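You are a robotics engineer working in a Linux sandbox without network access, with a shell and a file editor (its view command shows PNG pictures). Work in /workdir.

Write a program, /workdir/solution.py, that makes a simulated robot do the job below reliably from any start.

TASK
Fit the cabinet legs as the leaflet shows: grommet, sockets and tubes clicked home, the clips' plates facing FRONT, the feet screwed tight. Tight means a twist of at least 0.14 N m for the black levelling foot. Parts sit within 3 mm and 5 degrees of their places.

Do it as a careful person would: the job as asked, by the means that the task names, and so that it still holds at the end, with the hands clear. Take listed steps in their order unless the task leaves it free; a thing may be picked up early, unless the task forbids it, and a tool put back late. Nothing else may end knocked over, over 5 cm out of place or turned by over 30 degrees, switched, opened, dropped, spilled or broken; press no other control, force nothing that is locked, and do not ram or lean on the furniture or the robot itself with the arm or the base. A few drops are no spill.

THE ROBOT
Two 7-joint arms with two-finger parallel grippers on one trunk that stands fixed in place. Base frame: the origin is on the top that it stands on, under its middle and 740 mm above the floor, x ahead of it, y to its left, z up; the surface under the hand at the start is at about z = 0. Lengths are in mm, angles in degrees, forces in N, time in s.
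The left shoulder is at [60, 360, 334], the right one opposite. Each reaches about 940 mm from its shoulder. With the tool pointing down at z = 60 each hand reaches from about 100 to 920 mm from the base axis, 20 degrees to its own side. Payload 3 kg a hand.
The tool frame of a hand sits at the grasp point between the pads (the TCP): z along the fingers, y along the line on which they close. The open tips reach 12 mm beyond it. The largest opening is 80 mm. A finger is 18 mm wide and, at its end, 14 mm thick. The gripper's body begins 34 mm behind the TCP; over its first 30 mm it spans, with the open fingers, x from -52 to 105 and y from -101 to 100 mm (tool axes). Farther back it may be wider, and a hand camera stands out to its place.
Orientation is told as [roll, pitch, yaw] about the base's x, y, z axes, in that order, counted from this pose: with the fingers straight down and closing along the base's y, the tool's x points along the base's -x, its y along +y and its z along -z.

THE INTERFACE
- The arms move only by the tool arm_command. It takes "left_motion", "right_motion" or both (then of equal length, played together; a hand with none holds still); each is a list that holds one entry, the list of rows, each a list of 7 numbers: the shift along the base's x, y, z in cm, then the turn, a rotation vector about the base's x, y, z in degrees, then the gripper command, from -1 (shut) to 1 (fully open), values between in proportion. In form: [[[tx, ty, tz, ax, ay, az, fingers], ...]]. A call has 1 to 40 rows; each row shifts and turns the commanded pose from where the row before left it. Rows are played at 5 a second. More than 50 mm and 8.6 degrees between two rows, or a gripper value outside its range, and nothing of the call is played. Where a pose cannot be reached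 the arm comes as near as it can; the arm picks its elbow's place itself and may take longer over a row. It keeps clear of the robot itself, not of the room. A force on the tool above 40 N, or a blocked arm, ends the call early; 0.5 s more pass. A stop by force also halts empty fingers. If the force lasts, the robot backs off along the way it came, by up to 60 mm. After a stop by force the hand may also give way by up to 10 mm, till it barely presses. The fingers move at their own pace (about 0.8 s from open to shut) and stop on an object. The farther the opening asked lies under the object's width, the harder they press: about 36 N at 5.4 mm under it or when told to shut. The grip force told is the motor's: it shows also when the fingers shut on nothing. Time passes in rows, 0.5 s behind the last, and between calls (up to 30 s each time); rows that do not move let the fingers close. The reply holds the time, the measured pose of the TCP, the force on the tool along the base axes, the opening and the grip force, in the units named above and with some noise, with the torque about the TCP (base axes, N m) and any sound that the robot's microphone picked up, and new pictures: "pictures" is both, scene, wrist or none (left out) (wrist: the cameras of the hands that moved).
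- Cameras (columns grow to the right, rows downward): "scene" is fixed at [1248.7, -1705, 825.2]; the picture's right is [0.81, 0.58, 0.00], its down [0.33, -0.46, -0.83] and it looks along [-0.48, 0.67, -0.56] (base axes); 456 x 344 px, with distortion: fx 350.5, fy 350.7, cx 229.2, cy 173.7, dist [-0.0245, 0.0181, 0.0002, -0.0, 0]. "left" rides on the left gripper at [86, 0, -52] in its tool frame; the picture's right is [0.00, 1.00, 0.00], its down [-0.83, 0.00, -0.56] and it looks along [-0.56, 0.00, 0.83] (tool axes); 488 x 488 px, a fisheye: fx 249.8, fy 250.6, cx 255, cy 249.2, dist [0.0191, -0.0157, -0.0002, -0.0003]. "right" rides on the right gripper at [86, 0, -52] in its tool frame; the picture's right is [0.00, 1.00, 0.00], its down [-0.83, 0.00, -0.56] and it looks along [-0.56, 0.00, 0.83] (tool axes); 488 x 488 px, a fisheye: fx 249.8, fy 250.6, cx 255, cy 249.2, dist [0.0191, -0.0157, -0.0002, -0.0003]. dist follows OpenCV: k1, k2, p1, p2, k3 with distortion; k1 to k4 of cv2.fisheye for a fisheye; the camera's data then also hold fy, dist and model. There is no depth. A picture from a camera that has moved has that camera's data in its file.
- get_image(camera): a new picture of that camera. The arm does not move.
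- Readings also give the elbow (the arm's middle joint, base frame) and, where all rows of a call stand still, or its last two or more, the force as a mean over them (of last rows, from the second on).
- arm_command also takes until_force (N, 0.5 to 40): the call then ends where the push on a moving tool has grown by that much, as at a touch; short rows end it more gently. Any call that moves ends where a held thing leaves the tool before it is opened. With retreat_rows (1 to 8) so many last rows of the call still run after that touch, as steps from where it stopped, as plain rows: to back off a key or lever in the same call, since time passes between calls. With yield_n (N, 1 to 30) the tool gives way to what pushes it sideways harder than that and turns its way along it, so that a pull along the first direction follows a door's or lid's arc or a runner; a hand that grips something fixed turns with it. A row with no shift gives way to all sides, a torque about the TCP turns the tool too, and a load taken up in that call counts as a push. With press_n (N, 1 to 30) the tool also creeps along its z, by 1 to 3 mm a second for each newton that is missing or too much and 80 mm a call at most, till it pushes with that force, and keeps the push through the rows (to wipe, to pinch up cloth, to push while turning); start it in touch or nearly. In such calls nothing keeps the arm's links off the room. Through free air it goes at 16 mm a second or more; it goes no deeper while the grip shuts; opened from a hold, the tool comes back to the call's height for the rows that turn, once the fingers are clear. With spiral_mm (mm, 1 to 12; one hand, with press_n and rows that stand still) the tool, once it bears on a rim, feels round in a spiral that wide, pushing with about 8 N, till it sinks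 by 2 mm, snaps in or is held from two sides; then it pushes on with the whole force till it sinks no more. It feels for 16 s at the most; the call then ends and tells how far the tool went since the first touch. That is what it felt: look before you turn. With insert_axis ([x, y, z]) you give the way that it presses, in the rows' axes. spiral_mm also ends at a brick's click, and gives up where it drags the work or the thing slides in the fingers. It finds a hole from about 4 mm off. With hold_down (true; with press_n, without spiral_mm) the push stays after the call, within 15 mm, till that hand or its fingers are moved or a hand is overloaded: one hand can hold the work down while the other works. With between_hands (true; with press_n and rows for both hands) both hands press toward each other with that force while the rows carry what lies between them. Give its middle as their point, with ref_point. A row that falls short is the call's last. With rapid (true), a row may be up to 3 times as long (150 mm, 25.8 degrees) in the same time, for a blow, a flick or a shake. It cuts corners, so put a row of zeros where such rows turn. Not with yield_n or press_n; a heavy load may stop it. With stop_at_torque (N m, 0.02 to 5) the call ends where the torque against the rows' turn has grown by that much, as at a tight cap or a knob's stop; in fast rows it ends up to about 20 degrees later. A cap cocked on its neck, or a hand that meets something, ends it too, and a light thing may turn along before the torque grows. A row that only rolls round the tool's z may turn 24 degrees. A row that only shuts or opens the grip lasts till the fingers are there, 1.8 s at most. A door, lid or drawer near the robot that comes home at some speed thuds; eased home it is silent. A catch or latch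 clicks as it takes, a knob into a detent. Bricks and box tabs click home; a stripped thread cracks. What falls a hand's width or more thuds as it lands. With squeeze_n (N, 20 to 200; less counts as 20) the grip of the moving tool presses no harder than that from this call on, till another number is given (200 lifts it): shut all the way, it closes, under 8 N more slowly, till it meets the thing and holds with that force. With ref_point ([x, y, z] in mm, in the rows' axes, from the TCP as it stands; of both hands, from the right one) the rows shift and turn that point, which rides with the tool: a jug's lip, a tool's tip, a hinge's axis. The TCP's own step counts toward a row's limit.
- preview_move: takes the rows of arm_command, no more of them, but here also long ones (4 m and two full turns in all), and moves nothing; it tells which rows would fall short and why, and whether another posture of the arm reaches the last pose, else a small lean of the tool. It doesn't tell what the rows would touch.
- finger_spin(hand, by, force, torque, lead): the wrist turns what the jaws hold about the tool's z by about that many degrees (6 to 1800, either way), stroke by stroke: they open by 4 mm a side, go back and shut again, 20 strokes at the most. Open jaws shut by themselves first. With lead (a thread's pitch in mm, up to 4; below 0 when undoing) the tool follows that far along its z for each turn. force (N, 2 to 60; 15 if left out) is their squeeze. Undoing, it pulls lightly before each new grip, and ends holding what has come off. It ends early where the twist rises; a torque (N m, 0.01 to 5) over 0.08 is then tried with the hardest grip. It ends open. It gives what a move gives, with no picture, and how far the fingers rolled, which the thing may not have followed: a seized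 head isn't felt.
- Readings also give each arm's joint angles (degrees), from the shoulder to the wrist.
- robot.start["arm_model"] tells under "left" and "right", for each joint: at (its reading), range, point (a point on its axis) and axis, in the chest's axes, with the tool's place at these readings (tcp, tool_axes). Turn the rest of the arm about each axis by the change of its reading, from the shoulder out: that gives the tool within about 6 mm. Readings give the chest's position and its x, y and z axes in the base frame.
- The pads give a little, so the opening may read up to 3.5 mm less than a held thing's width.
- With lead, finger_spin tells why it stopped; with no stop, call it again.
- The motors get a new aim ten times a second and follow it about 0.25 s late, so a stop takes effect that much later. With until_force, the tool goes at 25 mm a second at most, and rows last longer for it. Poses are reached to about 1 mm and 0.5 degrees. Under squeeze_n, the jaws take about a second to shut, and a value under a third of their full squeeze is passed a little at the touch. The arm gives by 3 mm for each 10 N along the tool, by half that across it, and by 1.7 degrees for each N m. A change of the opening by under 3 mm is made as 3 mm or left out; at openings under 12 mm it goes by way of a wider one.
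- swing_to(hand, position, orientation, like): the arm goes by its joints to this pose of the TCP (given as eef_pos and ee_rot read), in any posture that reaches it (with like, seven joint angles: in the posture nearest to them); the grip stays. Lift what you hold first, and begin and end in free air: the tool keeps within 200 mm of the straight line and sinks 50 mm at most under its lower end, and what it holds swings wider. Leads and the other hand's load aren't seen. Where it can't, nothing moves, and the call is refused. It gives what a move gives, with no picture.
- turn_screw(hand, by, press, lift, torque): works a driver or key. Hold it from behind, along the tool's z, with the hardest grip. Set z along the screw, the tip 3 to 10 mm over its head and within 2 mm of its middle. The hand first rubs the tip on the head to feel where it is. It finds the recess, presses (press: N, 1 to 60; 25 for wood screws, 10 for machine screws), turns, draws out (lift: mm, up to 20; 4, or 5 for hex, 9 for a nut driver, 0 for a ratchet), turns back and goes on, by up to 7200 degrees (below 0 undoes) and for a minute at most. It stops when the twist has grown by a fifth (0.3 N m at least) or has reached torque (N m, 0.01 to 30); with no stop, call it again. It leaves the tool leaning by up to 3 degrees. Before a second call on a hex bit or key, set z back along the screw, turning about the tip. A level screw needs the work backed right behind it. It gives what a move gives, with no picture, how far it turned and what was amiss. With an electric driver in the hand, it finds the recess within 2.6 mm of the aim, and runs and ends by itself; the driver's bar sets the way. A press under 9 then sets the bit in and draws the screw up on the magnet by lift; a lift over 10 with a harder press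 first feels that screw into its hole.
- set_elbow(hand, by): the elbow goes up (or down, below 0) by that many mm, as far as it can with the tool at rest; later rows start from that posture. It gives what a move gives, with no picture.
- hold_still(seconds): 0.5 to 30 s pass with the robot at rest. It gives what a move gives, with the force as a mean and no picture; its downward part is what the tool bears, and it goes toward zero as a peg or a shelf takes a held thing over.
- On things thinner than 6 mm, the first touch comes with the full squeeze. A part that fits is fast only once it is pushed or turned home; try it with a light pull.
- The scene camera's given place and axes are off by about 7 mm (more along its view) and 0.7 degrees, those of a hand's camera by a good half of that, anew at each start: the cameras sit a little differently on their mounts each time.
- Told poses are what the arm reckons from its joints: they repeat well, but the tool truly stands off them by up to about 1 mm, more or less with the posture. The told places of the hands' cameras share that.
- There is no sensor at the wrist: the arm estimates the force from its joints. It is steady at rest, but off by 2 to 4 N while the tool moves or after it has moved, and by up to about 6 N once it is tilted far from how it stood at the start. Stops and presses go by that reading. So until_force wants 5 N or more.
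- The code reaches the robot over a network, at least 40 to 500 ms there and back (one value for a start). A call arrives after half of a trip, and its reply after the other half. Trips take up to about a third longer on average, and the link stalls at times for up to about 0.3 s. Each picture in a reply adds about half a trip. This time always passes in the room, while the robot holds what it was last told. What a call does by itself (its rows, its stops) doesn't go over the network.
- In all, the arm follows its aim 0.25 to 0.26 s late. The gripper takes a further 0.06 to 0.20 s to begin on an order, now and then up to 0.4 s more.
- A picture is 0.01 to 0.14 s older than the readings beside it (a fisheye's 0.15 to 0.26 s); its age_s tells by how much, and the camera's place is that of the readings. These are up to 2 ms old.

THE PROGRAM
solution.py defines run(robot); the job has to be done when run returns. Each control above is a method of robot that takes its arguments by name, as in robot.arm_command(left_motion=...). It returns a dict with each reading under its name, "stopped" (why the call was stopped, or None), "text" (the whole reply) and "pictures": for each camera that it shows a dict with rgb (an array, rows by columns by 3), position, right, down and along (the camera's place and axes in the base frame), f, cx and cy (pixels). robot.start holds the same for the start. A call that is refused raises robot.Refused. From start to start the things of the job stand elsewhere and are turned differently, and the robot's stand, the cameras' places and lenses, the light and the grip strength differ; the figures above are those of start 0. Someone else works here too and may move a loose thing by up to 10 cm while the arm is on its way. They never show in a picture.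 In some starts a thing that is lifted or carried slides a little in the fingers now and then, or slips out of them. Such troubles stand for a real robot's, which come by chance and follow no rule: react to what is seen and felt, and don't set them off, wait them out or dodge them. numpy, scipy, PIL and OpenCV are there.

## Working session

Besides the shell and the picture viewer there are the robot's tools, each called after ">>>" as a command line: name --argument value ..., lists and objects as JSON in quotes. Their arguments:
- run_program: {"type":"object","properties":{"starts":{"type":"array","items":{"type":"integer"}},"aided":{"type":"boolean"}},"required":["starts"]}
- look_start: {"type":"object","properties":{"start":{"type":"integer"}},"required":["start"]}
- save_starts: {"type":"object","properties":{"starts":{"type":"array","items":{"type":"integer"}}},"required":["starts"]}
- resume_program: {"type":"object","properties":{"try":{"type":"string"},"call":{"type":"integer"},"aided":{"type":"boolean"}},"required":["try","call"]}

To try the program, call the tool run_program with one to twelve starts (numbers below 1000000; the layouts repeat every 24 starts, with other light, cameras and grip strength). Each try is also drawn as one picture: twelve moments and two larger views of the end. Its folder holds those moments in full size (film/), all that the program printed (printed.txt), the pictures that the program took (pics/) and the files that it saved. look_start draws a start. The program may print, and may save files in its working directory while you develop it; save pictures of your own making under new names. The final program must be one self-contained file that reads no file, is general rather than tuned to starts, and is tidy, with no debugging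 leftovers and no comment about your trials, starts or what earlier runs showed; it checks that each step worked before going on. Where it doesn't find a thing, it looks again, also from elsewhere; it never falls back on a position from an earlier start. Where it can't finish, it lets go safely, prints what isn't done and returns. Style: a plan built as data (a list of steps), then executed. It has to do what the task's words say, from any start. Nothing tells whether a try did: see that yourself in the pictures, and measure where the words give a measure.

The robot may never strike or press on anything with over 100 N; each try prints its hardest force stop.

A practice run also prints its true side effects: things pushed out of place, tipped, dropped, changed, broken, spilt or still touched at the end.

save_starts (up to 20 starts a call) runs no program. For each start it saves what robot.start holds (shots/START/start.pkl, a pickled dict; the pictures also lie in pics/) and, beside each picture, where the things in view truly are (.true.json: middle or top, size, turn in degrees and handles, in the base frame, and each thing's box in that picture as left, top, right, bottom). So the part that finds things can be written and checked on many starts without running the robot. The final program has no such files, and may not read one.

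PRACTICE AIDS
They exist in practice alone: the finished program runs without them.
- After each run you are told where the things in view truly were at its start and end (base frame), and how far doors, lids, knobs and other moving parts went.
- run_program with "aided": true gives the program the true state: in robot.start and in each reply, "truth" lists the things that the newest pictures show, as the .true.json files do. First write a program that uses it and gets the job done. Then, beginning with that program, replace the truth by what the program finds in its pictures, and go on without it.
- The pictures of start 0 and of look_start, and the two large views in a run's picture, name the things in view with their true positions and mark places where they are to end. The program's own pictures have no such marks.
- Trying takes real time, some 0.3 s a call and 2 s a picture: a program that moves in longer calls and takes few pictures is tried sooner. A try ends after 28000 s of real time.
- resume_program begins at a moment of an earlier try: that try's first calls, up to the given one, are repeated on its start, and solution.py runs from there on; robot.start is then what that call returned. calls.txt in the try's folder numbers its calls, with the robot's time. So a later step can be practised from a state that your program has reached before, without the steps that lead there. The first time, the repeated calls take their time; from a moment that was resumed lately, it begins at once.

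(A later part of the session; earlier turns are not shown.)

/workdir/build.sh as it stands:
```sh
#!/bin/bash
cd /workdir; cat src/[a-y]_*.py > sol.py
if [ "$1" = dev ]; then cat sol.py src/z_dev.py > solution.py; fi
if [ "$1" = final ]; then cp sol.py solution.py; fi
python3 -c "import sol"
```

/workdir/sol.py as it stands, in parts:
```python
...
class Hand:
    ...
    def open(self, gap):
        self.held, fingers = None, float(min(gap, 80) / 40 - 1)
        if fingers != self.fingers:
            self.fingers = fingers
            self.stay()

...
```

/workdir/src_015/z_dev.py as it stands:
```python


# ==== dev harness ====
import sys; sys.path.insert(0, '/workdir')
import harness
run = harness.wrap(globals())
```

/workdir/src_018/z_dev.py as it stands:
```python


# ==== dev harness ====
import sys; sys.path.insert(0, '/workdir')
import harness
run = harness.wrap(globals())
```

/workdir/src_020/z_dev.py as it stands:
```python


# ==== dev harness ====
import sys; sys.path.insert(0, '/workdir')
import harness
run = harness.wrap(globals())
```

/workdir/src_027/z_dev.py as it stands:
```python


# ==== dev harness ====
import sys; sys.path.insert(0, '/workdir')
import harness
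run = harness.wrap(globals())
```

>>> run_program --starts '[2400,2427,2452,2478,2504,2529,2555,2581,2607,2632]'

```text
start 2400: the program ran to its end; ended at 1604 s after 721 calls; force stops 0; side effects: none; picture: runs/027_start2400/film.png
truly, at the start (base frame, mm): white plinth clip middle [566.0, -245.0, 17.0], turned 90.0 degrees; white plinth clip middle [566.0, -340.0, 17.0], turned 90.0 degrees; grey leg socket middle [380.0, -245.0, 29.0], turned 90.0 degrees; black leg tube middle [385.0, 359.0, 27.0], turned -152.0 degrees; black levelling foot middle [571.0, 358.0, 30.0], turned 108.0 degrees; grey leg socket middle [380.0, -340.0, 29.0], turned 90.0 degrees; black leg tube middle [382.0, 439.0, 27.0], turned 134.0 degrees; black levelling foot middle [548.0, 474.0, 30.0], turned -114.0 degrees; grey leg socket middle [475.0, -245.0, 29.0], turned 90.0 degrees; black leg tube middle [450.0, 365.0, 53.0], turned 90.0 degrees; black levelling foot middle [664.0, 376.0, 30.0], turned 31.0 degrees; grey leg socket middle [475.0, -340.0, 29.0], turned 90.0 degrees; black leg tube middle [450.0, 450.0, 53.0], turned 90.0 degrees; black levelling foot middle [663.0, 485.0, 30.0], turned -172.0 degrees; white waste grommet middle [655.0, -290.0, 22.0], turned 90.0 degrees; cabinet bottom panel middle [480.0, 60.0, 18.0], turned 90.0 degrees
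truly, at the end (base frame, mm): white plinth clip middle [567.0, -120.0, 63.0], turned 88.0 degrees; white plinth clip middle [568.0, 239.0, 63.0], turned 88.0 degrees; grey leg socket middle [562.0, 240.0, 36.0], turned 106.0 degrees; black leg tube middle [562.0, 240.0, 75.0], turned 48.0 degrees; black levelling foot middle [397.0, -120.0, 120.0], turned 58.0 degrees; grey leg socket middle [397.0, -120.0, 36.0], turned 66.0 degrees; black leg tube middle [398.0, 240.0, 75.0], turned 87.0 degrees; black levelling foot middle [561.0, -120.0, 120.0], turned -115.0 degrees; grey leg socket middle [398.0, 240.0, 36.0], turned 70.0 degrees; black leg tube middle [397.0, -120.0, 75.0], turned 39.0 degrees; black levelling foot middle [398.0, 240.0, 120.0], turned -31.0 degrees; grey leg socket middle [561.0, -120.0, 36.0], turned 110.0 degrees; black leg tube middle [561.0, -120.0, 75.0], turned 89.0 degrees; black levelling foot middle [563.0, 240.0, 120.0], turned -172.0 degrees; white waste grommet middle [420.0, 60.0, 28.0], turned 133.0 degrees; green work shorts middle [540.0, -694.0, 33.0], its own corners (two of the hem, then the upper outer ends) [[592.0, -703.0, 1.0], [587.0, -585.0, 1.0], [478.0, -571.0, 3.0], [452.0, -721.0, 3.0]], the middle of its top edge [523.0, -616.0, 1.0], 18% lying open
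click in, tube, left rear: a tube is not where it was
slip on, clip, left front: a clip slipped out of the fingers
slip on, clip, left front: a clip slipped out of the fingers
slip on, clip, left front: the clip cannot be brought to its place as it is held
All four legs are fitted.

start 2427: the program ran to its end; ended at 1616 s after 759 calls; force stops 0; side effects: none; picture: runs/027_start2427/film.png
truly, at the start (base frame, mm): white plinth clip middle [566.0, -295.0, 17.0], turned 90.0 degrees; white plinth clip middle [566.0, -390.0, 17.0], turned 90.0 degrees; grey leg socket middle [380.0, -295.0, 29.0], turned 90.0 degrees; black leg tube middle [375.0, 315.0, 53.0], turned 90.0 degrees; black levelling foot middle [556.0, 349.0, 30.0], turned -158.0 degrees; grey leg socket middle [380.0, -390.0, 29.0], turned 90.0 degrees; black leg tube middle [375.0, 400.0, 53.0], turned 90.0 degrees; black levelling foot middle [532.0, 453.0, 30.0], turned 64.0 degrees; grey leg socket middle [475.0, -295.0, 29.0], turned 90.0 degrees; black leg tube middle [440.0, 319.0, 27.0], turned -132.0 degrees; black levelling foot middle [666.0, 292.0, 30.0], turned -5.0 degrees; grey leg socket middle [475.0, -390.0, 29.0], turned 90.0 degrees; black leg tube middle [430.0, 406.0, 27.0], turned 171.0 degrees; black levelling foot middle [651.0, 478.0, 20.0], turned 162.0 degrees; white waste grommet middle [655.0, -340.0, 22.0], turned 90.0 degrees; cabinet bottom panel middle [480.0, 10.0, 18.0], turned 90.0 degrees
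truly, at the end (base frame, mm): white plinth clip middle [569.0, 189.0, 63.0], turned 88.0 degrees; white plinth clip middle [568.0, -171.0, 63.0], turned 90.0 degrees; grey leg socket middle [562.0, -171.0, 36.0], turned 81.0 degrees; black leg tube middle [398.0, -171.0, 75.0], turned 30.0 degrees; black levelling foot middle [399.0, 189.0, 120.0], turned -14.0 degrees; grey leg socket middle [398.0, -171.0, 36.0], turned 38.0 degrees; black leg tube middle [562.0, -171.0, 75.0], turned 95.0 degrees; black levelling foot middle [562.0, -171.0, 120.0], turned 63.0 degrees; grey leg socket middle [563.0, 189.0, 36.0], turned 76.0 degrees; black leg tube middle [399.0, 189.0, 75.0], turned -59.0 degrees; black levelling foot middle [398.0, -171.0, 120.0], turned -66.0 degrees; grey leg socket middle [399.0, 189.0, 36.0], turned -54.0 degrees; black leg tube middle [563.0, 189.0, 75.0], turned 124.0 degrees; black levelling foot middle [564.0, 189.0, 120.0], turned 63.0 degrees; white waste grommet middle [420.0, 9.0, 28.0], turned 134.0 degrees; green work shorts middle [539.0, -745.0, 33.0], its own corners (two of the hem, then the upper outer ends) [[591.0, -753.0, 1.0], [586.0, -636.0, 1.0], [478.0, -622.0, 3.0], [451.0, -771.0, 3.0]], the middle of its top edge [523.0, -666.0, 1.0], 18% lying open
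click in, tube, left front: a tube is not where it was
All four legs are fitted.

start 2452: the program ran to its end; ended at 1358 s after 670 calls; force stops 0; side effects: none; picture: runs/027_start2452/film.png
truly, at the start (base frame, mm): white plinth clip middle [559.0, -320.0, 17.0], turned -166.0 degrees; white plinth clip middle [566.0, -390.0, 17.0], turned 90.0 degrees; grey leg socket middle [380.0, -295.0, 29.0], turned 90.0 degrees; black leg tube middle [371.0, 301.0, 27.0], turned 7.0 degrees; black levelling foot middle [471.0, 480.0, 21.0], turned 91.0 degrees; grey leg socket middle [380.0, -390.0, 29.0], turned 90.0 degrees; black leg tube middle [375.0, 400.0, 53.0], turned 90.0 degrees; black levelling foot middle [557.0, 443.0, 30.0], turned 173.0 degrees; grey leg socket middle [475.0, -295.0, 29.0], turned 90.0 degrees; black leg tube middle [450.0, 315.0, 53.0], turned 90.0 degrees; black levelling foot middle [645.0, 313.0, 30.0], turned 90.0 degrees; grey leg socket middle [475.0, -390.0, 29.0], turned 90.0 degrees; black leg tube middle [444.0, 381.0, 27.0], turned -105.0 degrees; black levelling foot middle [690.0, 403.0, 30.0], turned -1.0 degrees; white waste grommet middle [655.0, -340.0, 22.0], turned 90.0 degrees; cabinet bottom panel middle [480.0, 10.0, 18.0], turned 90.0 degrees
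truly, at the end (base frame, mm): white plinth clip middle [569.0, 189.0, 63.0], turned 88.0 degrees; white plinth clip middle [568.0, -171.0, 63.0], turned 88.0 degrees; grey leg socket middle [563.0, -171.0, 36.0], turned 80.0 degrees; black leg tube middle [563.0, 189.0, 75.0], turned -154.0 degrees; black levelling foot middle [563.0, 189.0, 120.0], turned 81.0 degrees; grey leg socket middle [399.0, -170.0, 36.0], turned 38.0 degrees; black leg tube middle [563.0, -171.0, 75.0], turned 92.0 degrees; black levelling foot middle [563.0, -171.0, 120.0], turned 172.0 degrees; grey leg socket middle [563.0, 189.0, 36.0], turned 95.0 degrees; black leg tube middle [399.0, -170.0, 75.0], turned 28.0 degrees; black levelling foot middle [399.0, -170.0, 120.0], turned 41.0 degrees; grey leg socket middle [399.0, 190.0, 36.0], turned 75.0 degrees; black leg tube middle [399.0, 190.0, 75.0], turned -73.0 degrees; black levelling foot middle [399.0, 190.0, 120.0], turned -77.0 degrees; white waste grommet middle [421.0, 10.0, 28.0], turned 140.0 degrees; green work shorts middle [539.0, -745.0, 33.0], its own corners (two of the hem, then the upper outer ends) [[591.0, -753.0, 1.0], [586.0, -636.0, 1.0], [478.0, -622.0, 3.0], [451.0, -771.0, 3.0]], the middle of its top edge [523.0, -666.0, 1.0], 18% lying open
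click in, grommet, middle: a grommet is not where it was
All four legs are fitted.

start 2478: the program ran to its end; ended at 1510 s after 710 calls; force stops 0; side effects: none; picture: runs/027_start2478/film.png
truly, at the start (base frame, mm): white plinth clip middle [561.0, -212.0, 17.0], turned -171.0 degrees; white plinth clip middle [566.0, -290.0, 17.0], turned 90.0 degrees; grey leg socket middle [380.0, -195.0, 29.0], turned 90.0 degrees; black leg tube middle [389.0, 415.0, 27.0], turned -56.0 degrees; black levelling foot middle [550.0, 413.0, 30.0], turned 90.0 degrees; grey leg socket middle [380.0, -290.0, 29.0], turned 90.0 degrees; black leg tube middle [375.0, 500.0, 53.0], turned 90.0 degrees; black levelling foot middle [574.0, 579.0, 21.0], turned -159.0 degrees; grey leg socket middle [475.0, -195.0, 29.0], turned 90.0 degrees; black leg tube middle [450.0, 415.0, 53.0], turned 90.0 degrees; black levelling foot middle [674.0, 415.0, 30.0], turned -76.0 degrees; grey leg socket middle [475.0, -290.0, 29.0], turned 90.0 degrees; black leg tube middle [455.0, 489.0, 27.0], turned -69.0 degrees; black levelling foot middle [654.0, 554.0, 30.0], turned 175.0 degrees; white waste grommet middle [655.0, -240.0, 22.0], turned 90.0 degrees; joinery job board middle [515.0, 110.0, 10.0], turned 90.0 degrees
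truly, at the end (base frame, mm): white plinth clip middle [568.0, 290.0, 63.0], turned 88.0 degrees; white plinth clip middle [567.0, -71.0, 63.0], turned 89.0 degrees; grey leg socket middle [562.0, 290.0, 36.0], turned 107.0 degrees; black leg tube middle [398.0, 290.0, 75.0], turned -50.0 degrees; black levelling foot middle [398.0, -70.0, 120.0], turned 37.0 degrees; grey leg socket middle [398.0, -70.0, 36.0], turned 63.0 degrees; black leg tube middle [562.0, -70.0, 75.0], turned 77.0 degrees; black levelling foot middle [562.0, 290.0, 120.0], turned -166.0 degrees; grey leg socket middle [398.0, 290.0, 36.0], turned 75.0 degrees; black leg tube middle [398.0, -70.0, 75.0], turned 35.0 degrees; black levelling foot middle [398.0, 290.0, 120.0], turned -133.0 degrees; grey leg socket middle [562.0, -70.0, 36.0], turned 105.0 degrees; black leg tube middle [562.0, 290.0, 75.0], turned 94.0 degrees; black levelling foot middle [562.0, -70.0, 120.0], turned 172.0 degrees; white waste grommet middle [420.0, 110.0, 28.0], turned 131.0 degrees; green work shorts middle [540.0, -644.0, 33.0], its own corners (two of the hem, then the upper outer ends) [[592.0, -653.0, 1.0], [587.0, -535.0, 1.0], [478.0, -521.0, 3.0], [451.0, -671.0, 3.0]], the middle of its top edge [523.0, -566.0, 1.0], 18% lying open
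click in, socket, left rear: a socket slipped out of the fingers
click in, tube, right front: a tube slipped out of the fingers
slip on, clip, left front: a clip slipped out of the fingers
All four legs are fitted.

start 2504: the program ran to its end; ended at 1466 s after 756 calls; force stops 0; side effects: none; picture: runs/027_start2504/film.png
truly, at the start (base frame, mm): white plinth clip middle [559.0, -237.0, 17.0], turned 95.0 degrees; white plinth clip middle [570.0, -326.0, 17.0], turned -44.0 degrees; grey leg socket middle [380.0, -245.0, 29.0], turned 90.0 degrees; black leg tube middle [365.0, 378.0, 27.0], turned -120.0 degrees; black levelling foot middle [453.0, 524.0, 21.0], turned -147.0 degrees; grey leg socket middle [380.0, -340.0, 29.0], turned 90.0 degrees; black leg tube middle [375.0, 450.0, 53.0], turned 90.0 degrees; black levelling foot middle [546.0, 481.0, 30.0], turned -167.0 degrees; grey leg socket middle [475.0, -245.0, 29.0], turned 90.0 degrees; black leg tube middle [464.0, 383.0, 27.0], turned -41.0 degrees; black levelling foot middle [645.0, 363.0, 30.0], turned 90.0 degrees; grey leg socket middle [475.0, -340.0, 29.0], turned 90.0 degrees; black leg tube middle [450.0, 450.0, 53.0], turned 90.0 degrees; black levelling foot middle [701.0, 475.0, 30.0], turned -74.0 degrees; white waste grommet middle [671.0, -283.0, 22.0], turned 161.0 degrees; cabinet bottom panel middle [480.0, 60.0, 18.0], turned 90.0 degrees
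truly, at the end (base frame, mm): white plinth clip middle [568.0, -121.0, 63.0], turned 90.0 degrees; white plinth clip middle [568.0, 239.0, 63.0], turned 88.0 degrees; grey leg socket middle [562.0, 240.0, 36.0], turned 103.0 degrees; black leg tube middle [562.0, 239.0, 75.0], turned 32.0 degrees; black levelling foot middle [562.0, 239.0, 120.0], turned -158.0 degrees; grey leg socket middle [398.0, -121.0, 36.0], turned 70.0 degrees; black leg tube middle [562.0, -121.0, 75.0], turned 88.0 degrees; black levelling foot middle [562.0, -121.0, 120.0], turned -171.0 degrees; grey leg socket middle [398.0, 239.0, 36.0], turned 55.0 degrees; black leg tube middle [398.0, 239.0, 75.0], turned -57.0 degrees; black levelling foot middle [398.0, -121.0, 120.0], turned 40.0 degrees; grey leg socket middle [562.0, -121.0, 36.0], turned 113.0 degrees; black leg tube middle [398.0, -121.0, 75.0], turned 41.0 degrees; black levelling foot middle [398.0, 239.0, 120.0], turned -130.0 degrees; white waste grommet middle [420.0, 59.0, 28.0], turned -161.0 degrees; green work shorts middle [539.0, -695.0, 33.0], its own corners (two of the hem, then the upper outer ends) [[591.0, -703.0, 1.0], [586.0, -586.0, 1.0], [478.0, -572.0, 3.0], [451.0, -721.0, 3.0]], the middle of its top edge [523.0, -616.0, 1.0], 18% lying open
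click in, grommet, middle: a grommet is not where it was
click in, tube, left rear: a tube slipped out of the fingers
slip on, clip, left front: the clip cannot be brought to its place as it is held
start thread, foot, right front: a foot slipped out of the fingers
All four legs are fitted.

start 2529: the program ran to its end; ended at 1950 s after 954 calls; force stops 0; side effects: none; picture: runs/027_start2529/film.png
truly, at the start (base frame, mm): white plinth clip middle [570.0, -399.0, 17.0], turned -138.0 degrees; white plinth clip middle [566.0, -490.0, 17.0], turned 90.0 degrees; black leg tube middle [370.0, 201.0, 27.0], turned 142.0 degrees; black levelling foot middle [561.0, 249.0, 30.0], turned 8.0 degrees; black leg tube middle [389.0, 300.0, 27.0], turned 91.0 degrees; black levelling foot middle [527.0, 340.0, 30.0], turned 177.0 degrees; grey leg socket middle [475.0, -395.0, 29.0], turned 90.0 degrees; black leg tube middle [452.0, 184.0, 27.0], turned 32.0 degrees; black levelling foot middle [689.0, 246.0, 30.0], turned -155.0 degrees; grey leg socket middle [475.0, -490.0, 29.0], turned 90.0 degrees; black leg tube middle [455.0, 314.0, 27.0], turned -176.0 degrees; black levelling foot middle [642.0, 338.0, 30.0], turned 150.0 degrees; white waste grommet middle [655.0, -440.0, 22.0], turned 90.0 degrees; joinery job board middle [515.0, -90.0, 10.0], turned 90.0 degrees; cabinet bottom panel middle [480.0, -90.0, 18.0], turned 90.0 degrees
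truly, at the end (base frame, mm): white plinth clip middle [568.0, 90.0, 63.0], turned 89.0 degrees; white plinth clip middle [568.0, -271.0, 63.0], turned 89.0 degrees; grey leg socket middle [562.0, -270.0, 36.0], turned 90.0 degrees; black leg tube middle [562.0, -270.0, 75.0], turned 106.0 degrees; black levelling foot middle [399.0, 90.0, 120.0], turned -46.0 degrees; grey leg socket middle [398.0, -270.0, 36.0], turned 26.0 degrees; black leg tube middle [398.0, -270.0, 75.0], turned -49.0 degrees; black levelling foot middle [563.0, 90.0, 120.0], turned 176.0 degrees; grey leg socket middle [563.0, 90.0, 36.0], turned 85.0 degrees; black leg tube middle [399.0, 90.0, 75.0], turned -69.0 degrees; black levelling foot middle [398.0, -270.0, 120.0], turned 143.0 degrees; grey leg socket middle [399.0, 90.0, 36.0], turned 104.0 degrees; black leg tube middle [563.0, 90.0, 75.0], turned 40.0 degrees; black levelling foot middle [563.0, -269.0, 121.0], turned -158.0 degrees; white waste grommet middle [420.0, -90.0, 28.0], turned 133.0 degrees; green work shorts middle [540.0, -844.0, 33.0], its own corners (two of the hem, then the upper outer ends) [[592.0, -853.0, 1.0], [587.0, -735.0, 1.0], [478.0, -721.0, 3.0], [452.0, -871.0, 3.0]], the middle of its top edge [523.0, -766.0, 1.0], 18% lying open
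click in, tube, right rear: a tube is not where it was
click in, tube, right front: a tube is not where it was
click in, tube, left front: a tube is not where it was
All four legs are fitted.

start 2555: the program ran to its end; ended at 2242 s after 977 calls; force stops 1, the hardest at 40 N; side effects: none; picture: runs/027_start2555/film.png
truly, at the start (base frame, mm): white plinth clip middle [566.0, -295.0, 17.0], turned 90.0 degrees; white plinth clip middle [566.0, -390.0, 17.0], turned 90.0 degrees; grey leg socket middle [380.0, -295.0, 29.0], turned 90.0 degrees; black leg tube middle [376.0, 302.0, 27.0], turned -33.0 degrees; black levelling foot middle [418.0, 480.0, 20.0], turned 36.0 degrees; grey leg socket middle [380.0, -390.0, 29.0], turned 90.0 degrees; black leg tube middle [366.0, 381.0, 27.0], turned 59.0 degrees; black levelling foot middle [521.0, 454.0, 30.0], turned -1.0 degrees; grey leg socket middle [475.0, -295.0, 29.0], turned 90.0 degrees; black leg tube middle [450.0, 315.0, 53.0], turned 90.0 degrees; black levelling foot middle [697.0, 301.0, 30.0], turned 93.0 degrees; grey leg socket middle [475.0, -390.0, 29.0], turned 90.0 degrees; black leg tube middle [450.0, 400.0, 53.0], turned 90.0 degrees; black levelling foot middle [652.0, 445.0, 30.0], turned 31.0 degrees; white waste grommet middle [673.0, -322.0, 22.0], turned 151.0 degrees; cabinet bottom panel middle [480.0, 10.0, 18.0], turned 90.0 degrees
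truly, at the end (base frame, mm): white plinth clip middle [569.0, -171.0, 63.0], turned 88.0 degrees; white plinth clip middle [568.0, 190.0, 63.0], turned 93.0 degrees; grey leg socket middle [562.0, 190.0, 36.0], turned 105.0 degrees; black leg tube middle [562.0, 190.0, 75.0], turned -77.0 degrees; black levelling foot middle [485.0, 469.0, 28.0], turned -95.0 degrees; grey leg socket middle [399.0, -171.0, 36.0], turned 67.0 degrees; black leg tube middle [398.0, 189.0, 75.0], turned -47.0 degrees; black levelling foot middle [563.0, -171.0, 120.0], turned -1.0 degrees; grey leg socket middle [398.0, 189.0, 36.0], turned 38.0 degrees; black leg tube middle [399.0, -171.0, 75.0], turned 28.0 degrees; black levelling foot middle [399.0, -171.0, 120.0], turned 30.0 degrees; grey leg socket middle [563.0, -170.0, 36.0], turned 81.0 degrees; black leg tube middle [563.0, -170.0, 75.0], turned 95.0 degrees; black levelling foot middle [398.0, 189.0, 120.0], turned -31.0 degrees; white waste grommet middle [420.0, 9.0, 28.0], turned -162.0 degrees; green work shorts middle [540.0, -744.0, 33.0], its own corners (two of the hem, then the upper outer ends) [[592.0, -753.0, 1.0], [587.0, -635.0, 1.0], [478.0, -621.0, 3.0], [452.0, -771.0, 3.0]], the middle of its top edge [523.0, -666.0, 1.0], 18% lying open
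click in, grommet, middle: the grommet does not click
click in, tube, left rear: the left hand does not get to where it should
slip on, clip, left front: a clip slipped out of the fingers
start thread, foot, left front: a foot slipped out of the fingers
start thread, foot, left front: a foot is not where it was
start thread, foot, left front: a foot is not where it was
start thread, foot, left front: a foot is not where it was
start thread, foot, left front: a foot is not where it was
start thread, foot, left front: a foot is not where it was
start thread, foot, left front: a foot is not where it was
Not done: start thread, foot, left front; run down, foot, left front; tighten, foot, left front; check plates; clear hands

start 2581: the program ran to its end; ended at 1676 s after 835 calls; force stops 0; side effects: none; picture: runs/027_start2581/film.png
truly, at the start (base frame, mm): white plinth clip middle [566.0, -295.0, 17.0], turned 90.0 degrees; white plinth clip middle [573.0, -398.0, 17.0], turned 89.0 degrees; grey leg socket middle [380.0, -295.0, 29.0], turned 90.0 degrees; black leg tube middle [376.0, 306.0, 27.0], turned 168.0 degrees; black levelling foot middle [543.0, 335.0, 30.0], turned 146.0 degrees; grey leg socket middle [380.0, -390.0, 29.0], turned 90.0 degrees; black leg tube middle [393.0, 385.0, 27.0], turned 45.0 degrees; black levelling foot middle [451.0, 482.0, 20.0], turned 40.0 degrees; grey leg socket middle [475.0, -295.0, 29.0], turned 90.0 degrees; black leg tube middle [450.0, 315.0, 53.0], turned 90.0 degrees; black levelling foot middle [663.0, 322.0, 30.0], turned -45.0 degrees; grey leg socket middle [475.0, -390.0, 29.0], turned 90.0 degrees; black leg tube middle [450.0, 370.0, 27.0], turned -154.0 degrees; black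 levelling foot middle [651.0, 481.0, 20.0], turned 154.0 degrees; white waste grommet middle [655.0, -340.0, 22.0], turned 90.0 degrees; joinery job board middle [515.0, 10.0, 10.0], turned 90.0 degrees
truly, at the end (base frame, mm): white plinth clip middle [568.0, 190.0, 63.0], turned 90.0 degrees; white plinth clip middle [568.0, -170.0, 63.0], turned 89.0 degrees; grey leg socket middle [563.0, -170.0, 36.0], turned 79.0 degrees; black leg tube middle [397.0, 190.0, 75.0], turned 37.0 degrees; black levelling foot middle [397.0, 190.0, 120.0], turned 97.0 degrees; grey leg socket middle [398.0, -170.0, 36.0], turned 76.0 degrees; black leg tube middle [561.0, 190.0, 75.0], turned 21.0 degrees; black levelling foot middle [563.0, -170.0, 120.0], turned -67.0 degrees; grey leg socket middle [561.0, 190.0, 36.0], turned 81.0 degrees; black leg tube middle [398.0, -171.0, 75.0], turned 37.0 degrees; black levelling foot middle [398.0, -171.0, 120.0], turned -102.0 degrees; grey leg socket middle [397.0, 190.0, 36.0], turned 97.0 degrees; black leg tube middle [563.0, -170.0, 75.0], turned 63.0 degrees; black levelling foot middle [561.0, 190.0, 120.0], turned 57.0 degrees; white waste grommet middle [420.0, 10.0, 28.0], turned 134.0 degrees; green work shorts middle [540.0, -744.0, 33.0], its own corners (two of the hem, then the upper outer ends) [[592.0, -753.0, 1.0], [587.0, -635.0, 1.0], [478.0, -621.0, 3.0], [452.0, -771.0, 3.0]], the middle of its top edge [523.0, -666.0, 1.0], 18% lying open
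All four legs are fitted.

start 2607: the program ran to its end; ended at 1390 s after 683 calls; force stops 0; side effects: none; picture: runs/027_start2607/film.png
truly, at the start (base frame, mm): white plinth clip middle [552.0, -302.0, 17.0], turned 95.0 degrees; white plinth clip middle [566.0, -390.0, 17.0], turned 90.0 degrees; grey leg socket middle [380.0, -295.0, 29.0], turned 90.0 degrees; black leg tube middle [386.0, 332.0, 27.0], turned 160.0 degrees; black levelling foot middle [570.0, 287.0, 30.0], turned 96.0 degrees; grey leg socket middle [380.0, -390.0, 29.0], turned 90.0 degrees; black leg tube middle [375.0, 400.0, 53.0], turned 90.0 degrees; black levelling foot middle [512.0, 477.0, 21.0], turned 136.0 degrees; grey leg socket middle [475.0, -295.0, 29.0], turned 90.0 degrees; black leg tube middle [450.0, 315.0, 53.0], turned 90.0 degrees; black levelling foot middle [698.0, 332.0, 30.0], turned 168.0 degrees; grey leg socket middle [475.0, -390.0, 29.0], turned 90.0 degrees; black leg tube middle [450.0, 400.0, 53.0], turned 90.0 degrees; black levelling foot middle [656.0, 449.0, 30.0], turned -153.0 degrees; white waste grommet middle [655.0, -340.0, 22.0], turned 90.0 degrees; cabinet bottom panel middle [480.0, 10.0, 18.0], turned 90.0 degrees
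truly, at the end (base frame, mm): white plinth clip middle [568.0, 189.0, 63.0], turned 90.0 degrees; white plinth clip middle [568.0, -171.0, 63.0], turned 88.0 degrees; grey leg socket middle [562.0, -171.0, 36.0], turned 80.0 degrees; black leg tube middle [398.0, 189.0, 75.0], turned 65.0 degrees; black levelling foot middle [562.0, 189.0, 120.0], turned 109.0 degrees; grey leg socket middle [398.0, -171.0, 36.0], turned 60.0 degrees; black leg tube middle [562.0, 189.0, 75.0], turned 91.0 degrees; black levelling foot middle [562.0, -171.0, 120.0], turned 130.0 degrees; grey leg socket middle [562.0, 189.0, 36.0], turned 78.0 degrees; black leg tube middle [398.0, -171.0, 75.0], turned 20.0 degrees; black levelling foot middle [398.0, -171.0, 120.0], turned 110.0 degrees; grey leg socket middle [398.0, 189.0, 36.0], turned 94.0 degrees; black leg tube middle [562.0, -171.0, 75.0], turned 79.0 degrees; black levelling foot middle [398.0, 189.0, 120.0], turned 146.0 degrees; white waste grommet middle [420.0, 9.0, 28.0], turned 135.0 degrees; green work shorts middle [540.0, -744.0, 33.0], its own corners (two of the hem, then the upper outer ends) [[592.0, -753.0, 1.0], [587.0, -635.0, 1.0], [478.0, -621.0, 3.0], [452.0, -771.0, 3.0]], the middle of its top edge [523.0, -666.0, 1.0], 18% lying open
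start thread, foot, right rear: a foot is not where it was
start thread, foot, left front: a foot is not where it was
All four legs are fitted.

start 2632: the program ran to its end; ended at 1365 s after 684 calls; force stops 0; side effects: none; picture: runs/027_start2632/film.png
truly, at the start (base frame, mm): white plinth clip middle [566.0, -295.0, 17.0], turned 90.0 degrees; white plinth clip middle [577.0, -386.0, 17.0], turned -8.0 degrees; grey leg socket middle [380.0, -295.0, 29.0], turned 90.0 degrees; black leg tube middle [375.0, 315.0, 53.0], turned 90.0 degrees; black levelling foot middle [550.0, 313.0, 30.0], turned 90.0 degrees; grey leg socket middle [380.0, -390.0, 29.0], turned 90.0 degrees; black leg tube middle [361.0, 425.0, 27.0], turned 65.0 degrees; black levelling foot middle [579.0, 422.0, 30.0], turned -81.0 degrees; grey leg socket middle [475.0, -295.0, 29.0], turned 90.0 degrees; black leg tube middle [450.0, 315.0, 53.0], turned 90.0 degrees; black levelling foot middle [685.0, 275.0, 30.0], turned 47.0 degrees; grey leg socket middle [475.0, -390.0, 29.0], turned 90.0 degrees; black leg tube middle [466.0, 411.0, 27.0], turned -131.0 degrees; black levelling foot middle [696.0, 420.0, 30.0], turned -76.0 degrees; white waste grommet middle [655.0, -340.0, 22.0], turned 90.0 degrees; cabinet bottom panel middle [480.0, 10.0, 18.0], turned 90.0 degrees
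truly, at the end (base frame, mm): white plinth clip middle [569.0, 189.0, 63.0], turned 89.0 degrees; white plinth clip middle [568.0, -171.0, 63.0], turned 90.0 degrees; grey leg socket middle [562.0, -171.0, 36.0], turned 81.0 degrees; black leg tube middle [562.0, -171.0, 75.0], turned 93.0 degrees; black levelling foot middle [399.0, 190.0, 120.0], turned 27.0 degrees; grey leg socket middle [398.0, -170.0, 36.0], turned 40.0 degrees; black leg tube middle [563.0, 189.0, 75.0], turned -171.0 degrees; black levelling foot middle [563.0, 189.0, 120.0], turned -82.0 degrees; grey leg socket middle [563.0, 189.0, 36.0], turned 77.0 degrees; black leg tube middle [398.0, -170.0, 75.0], turned 28.0 degrees; black levelling foot middle [398.0, -170.0, 120.0], turned -14.0 degrees; grey leg socket middle [399.0, 190.0, 36.0], turned 110.0 degrees; black leg tube middle [399.0, 190.0, 75.0], turned 40.0 degrees; black levelling foot middle [562.0, -171.0, 120.0], turned -86.0 degrees; white waste grommet middle [420.0, 10.0, 28.0], turned 135.0 degrees; green work shorts middle [539.0, -745.0, 33.0], its own corners (two of the hem, then the upper outer ends) [[591.0, -753.0, 1.0], [586.0, -636.0, 1.0], [478.0, -622.0, 3.0], [451.0, -771.0, 3.0]], the middle of its top edge [523.0, -666.0, 1.0], 18% lying open
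All four legs are fitted.
```

```bash
cd /workdir; ls runs/027_start2555 runs/027_start2555/film; ls runs/027_start2555/pics | wc -l; ls runs/027_start2555/pics | tail -8; head -3 runs/027_start2555/calls.txt | cut -c1-300; grep -n -i 'stop' runs/027_start2555/calls.txt | head -5 | cut -c1-300
```

```text
runs/027_start2555:
calls.txt
film
film.png
pics
printed.txt
solution.py

runs/027_start2555/film:
00_0s.png
01_58s.png
02_114s.png
03_218s.png
04_372s.png
05_522s.png
06_811s.png
07_1058s.png
08_1304s.png
09_1606s.png
10_1875s.png
11_2242s.png
344
979_left.json
979_left.png
983_left.json
983_left.png
992_left.json
992_left.png
995_left.json
995_left.png
1 2.7 s arm_command
2 4.8 s arm_command
3 5.1 s get_image
```

View /workdir/runs/027_start2555/film.png

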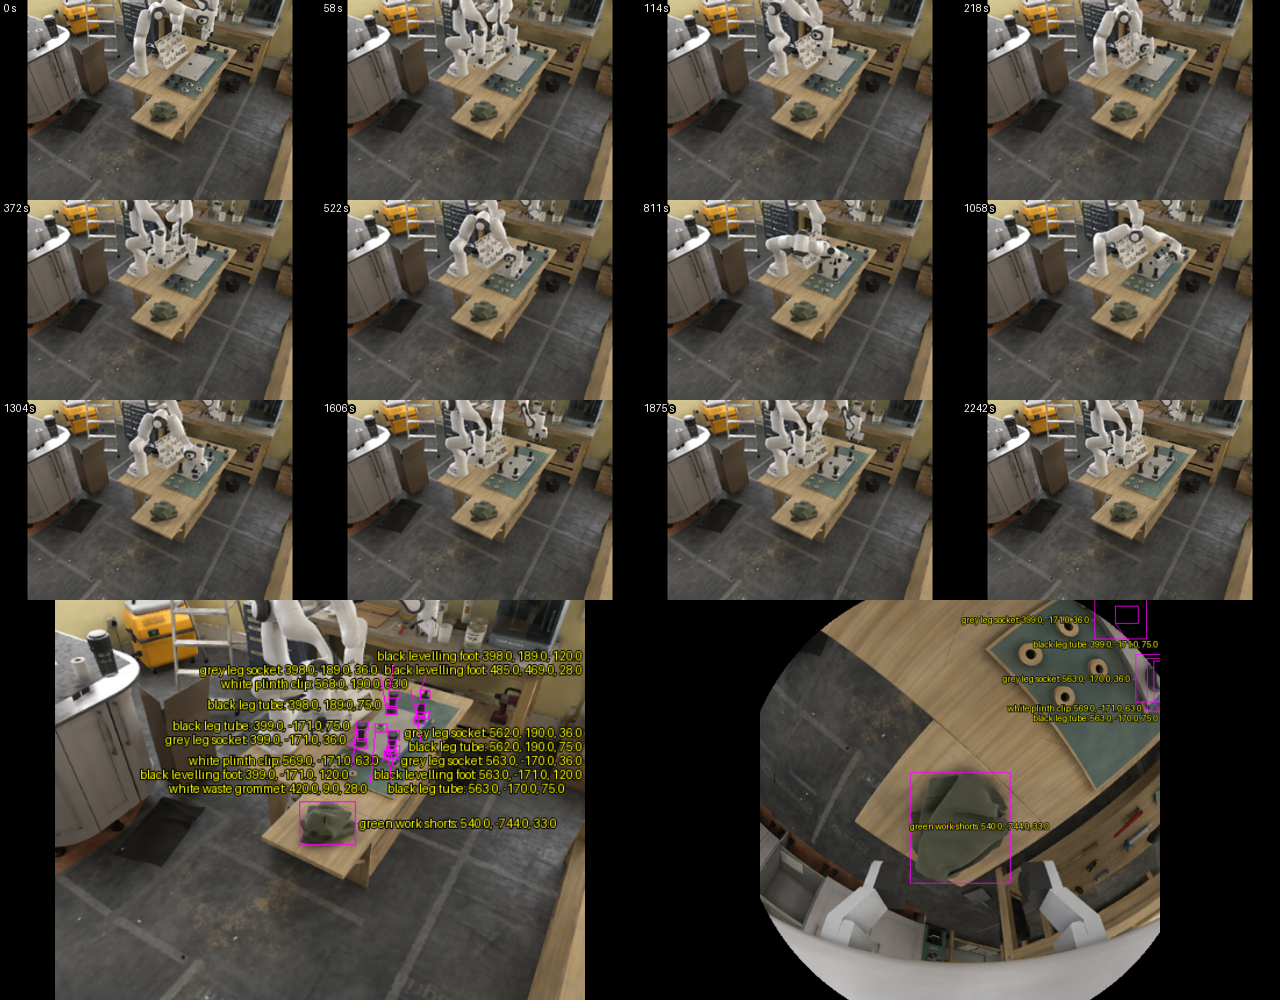

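```bash
cd /workdir; ls runs/027_start2555/pics/*.png | sed 's/.*\///' | sort -n | tail -60 | tr '\n' ' '; python3 - <<'EOF'
import glob,os,json
from PIL import Image, ImageDraw
fs=sorted(glob.glob('/workdir/runs/027_start2555/pics/*.png'),key=lambda f:int(os.path.basename(f).split('_')[0]))[-9:]
im=Image.new('RGB',(488*3,488*3))
for i,f in enumerate(fs):
    a=Image.open(f).convert('RGB'); ImageDraw.Draw(a).text((5,5),os.path.basename(f),fill='yellow'); im.paste(a,(i%3*488,i//3*488))
im.save('/workdir/v/m2555.png')
EOF
```

```text
789_left.png 792_left.png 794_left.png 797_left.png 799_left.png 802_left.png 813_left.png 815_left.png 817_left.png 819_left.png 821_left.png 823_left.png 828_left.png 837_left.png 840_left.png 847_left.png 854_left.png 856_left.png 858_left.png 860_left.png 862_left.png 866_left.png 876_left.png 879_left.png 886_left.png 893_left.png 895_left.png 897_left.png 899_left.png 901_left.png 905_left.png 914_left.png 918_left.png 925_left.png 932_left.png 934_left.png 936_left.png 938_left.png 940_left.png 944_left.png 953_left.png 956_left.png 963_left.png 971_left.png 973_left.png 975_left.png 977_left.png 979_left.png 983_left.png 992_left.png 995_left.png 1002_left.png 1009_left.png 1011_left.png 1013_left.png 1015_left.png 1018_left.png 1022_left.png 1031_left.png 1034_left.png 
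```

View /workdir/v/m2555.png

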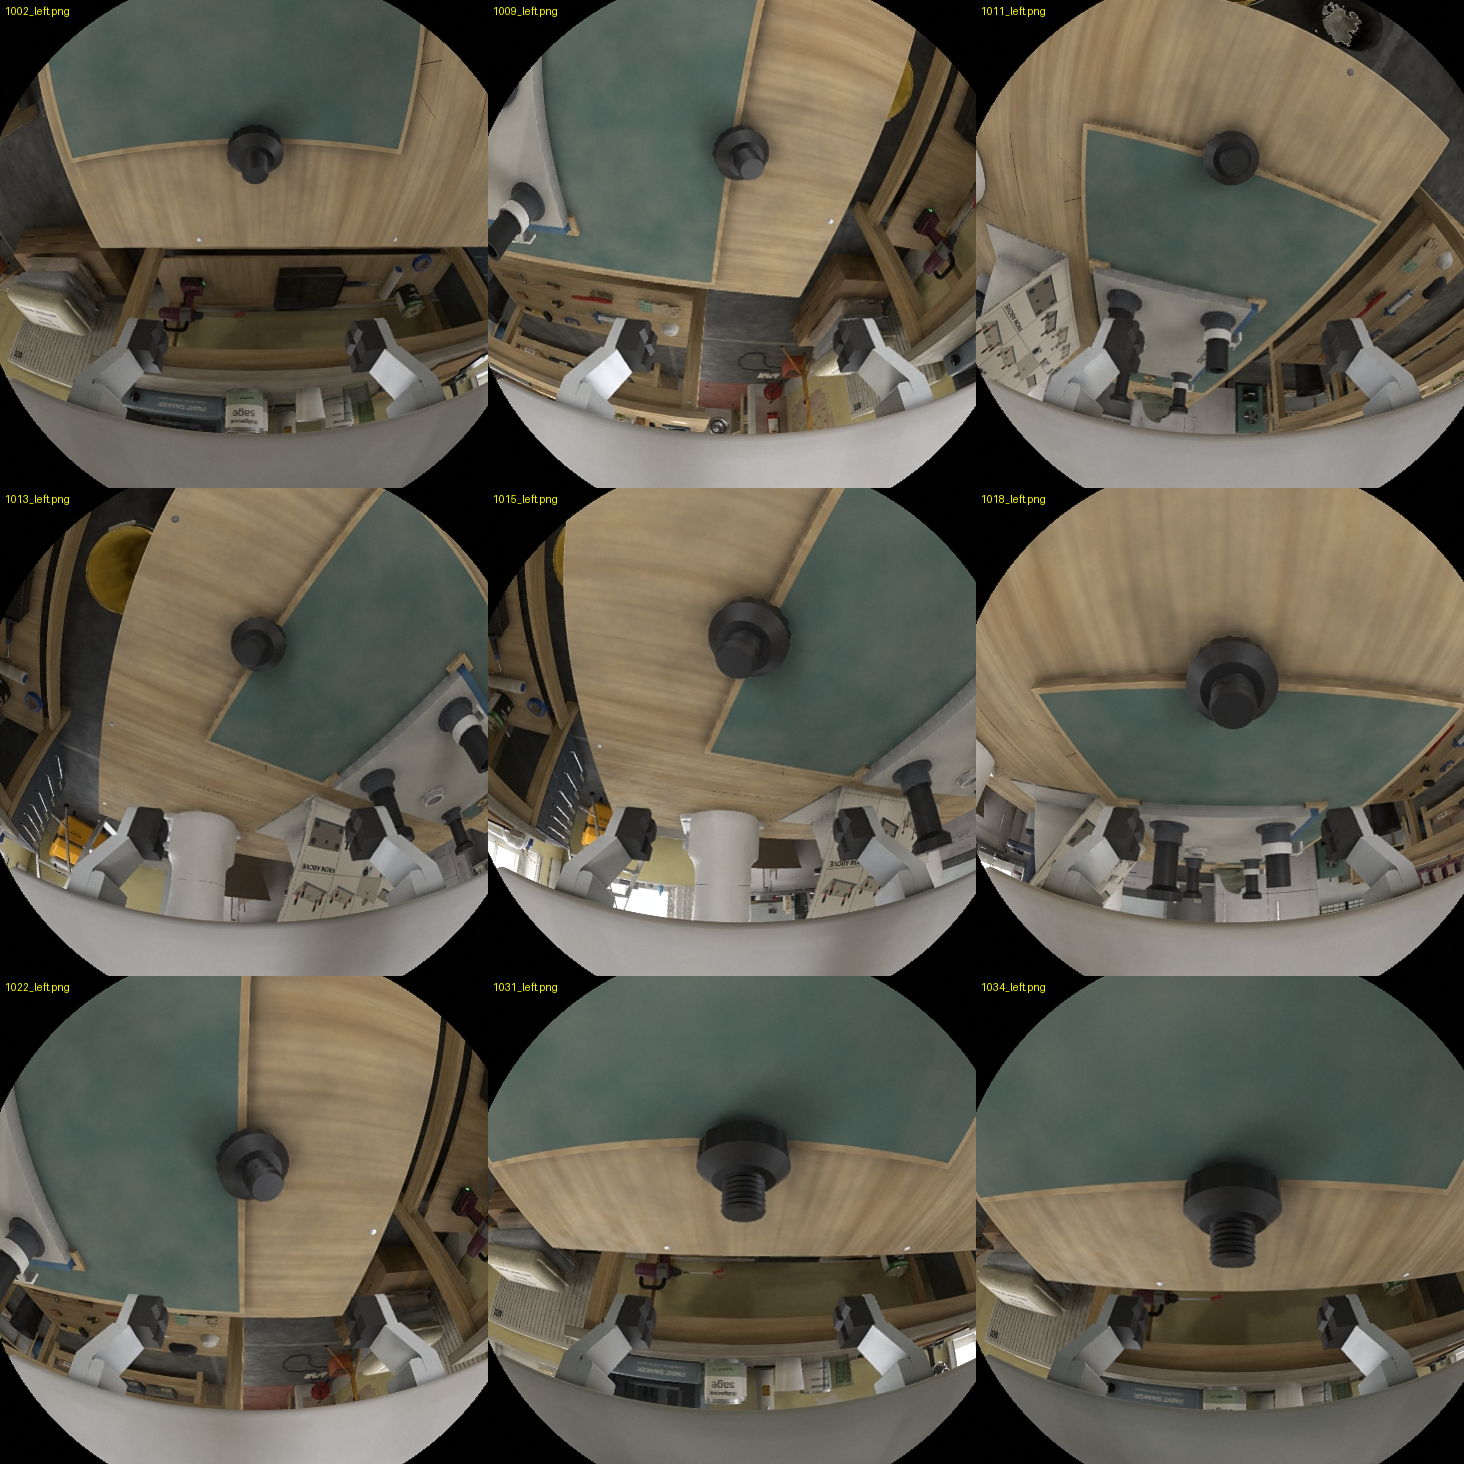

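```bash
cd /workdir; tail -22 runs/027_start2555/calls.txt | cut -c1-200; ./build.sh dev
```

```text
956 2194.4 s arm_command
957 2198.4 s arm_command
958 2200.3 s arm_command
959 2200.6 s get_image
960 2202.7 s arm_command
961 2206.7 s arm_command
962 2209.0 s arm_command
963 2211.0 s arm_command
964 2213.2 s arm_command
965 2217.9 s swing_to
966 2220.1 s arm_command
967 2222.4 s arm_command
968 2222.8 s get_image
969 2225.1 s arm_command
970 2226.3 s arm_command
971 2226.7 s get_image
972 2228.7 s arm_command
973 2232.8 s arm_command
974 2234.3 s arm_command
975 2236.7 s arm_command
976 2238.7 s arm_command
977 2242.2 s arm_command
```

>>> run_program --starts '[2555]' --aided true

```text
start 2555: the program ran to its end; ended at 1762 s after 779 calls; force stops 0; side effects: none; picture: runs/028_start2555/film.png
truly, at the start (base frame, mm): white plinth clip middle [566.0, -295.0, 17.0], turned 90.0 degrees; white plinth clip middle [566.0, -390.0, 17.0], turned 90.0 degrees; grey leg socket middle [380.0, -295.0, 29.0], turned 90.0 degrees; black leg tube middle [376.0, 302.0, 27.0], turned -33.0 degrees; black levelling foot middle [418.0, 480.0, 20.0], turned 36.0 degrees; grey leg socket middle [380.0, -390.0, 29.0], turned 90.0 degrees; black leg tube middle [366.0, 381.0, 27.0], turned 59.0 degrees; black levelling foot middle [521.0, 454.0, 30.0], turned -1.0 degrees; grey leg socket middle [475.0, -295.0, 29.0], turned 90.0 degrees; black leg tube middle [450.0, 315.0, 53.0], turned 90.0 degrees; black levelling foot middle [697.0, 301.0, 30.0], turned 93.0 degrees; grey leg socket middle [475.0, -390.0, 29.0], turned 90.0 degrees; black leg tube middle [450.0, 400.0, 53.0], turned 90.0 degrees; black levelling foot middle [652.0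, 445.0, 30.0], turned 31.0 degrees; white waste grommet middle [673.0, -322.0, 22.0], turned 151.0 degrees; cabinet bottom panel middle [480.0, 10.0, 18.0], turned 90.0 degrees
truly, at the end (base frame, mm): white plinth clip middle [568.0, -170.0, 63.0], turned 90.0 degrees; white plinth clip middle [569.0, 190.0, 63.0], turned 89.0 degrees; grey leg socket middle [562.0, -170.0, 36.0], turned 82.0 degrees; black leg tube middle [563.0, 189.0, 76.0], turned -78.0 degrees; black levelling foot middle [563.0, 189.0, 121.0], turned -19.0 degrees; grey leg socket middle [398.0, -170.0, 36.0], turned 68.0 degrees; black leg tube middle [398.0, 190.0, 75.0], turned -53.0 degrees; black levelling foot middle [562.0, -170.0, 120.0], turned -3.0 degrees; grey leg socket middle [562.0, 190.0, 36.0], turned 77.0 degrees; black leg tube middle [398.0, -170.0, 75.0], turned 29.0 degrees; black levelling foot middle [398.0, -170.0, 120.0], turned 31.0 degrees; grey leg socket middle [398.0, 190.0, 36.0], turned 82.0 degrees; black leg tube middle [562.0, -170.0, 75.0], turned 81.0 degrees; black levelling foot middle [398.0, 190.0, 120.0], turned -32.0 degrees; white waste grommet middle [420.0, 10.0, 28.0], turned -166.0 degrees; green work shorts middle [540.0, -744.0, 33.0], its own corners (two of the hem, then the upper outer ends) [[592.0, -753.0, 1.0], [587.0, -635.0, 1.0], [478.0, -621.0, 3.0], [452.0, -771.0, 3.0]], the middle of its top edge [523.0, -666.0, 1.0], 18% lying open
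click in, tube, left rear: the left hand does not get to where it should
click in, tube, left rear: a tube is not where it was
slip on, clip, left front: a clip slipped out of the fingers
All four legs are fitted.
```

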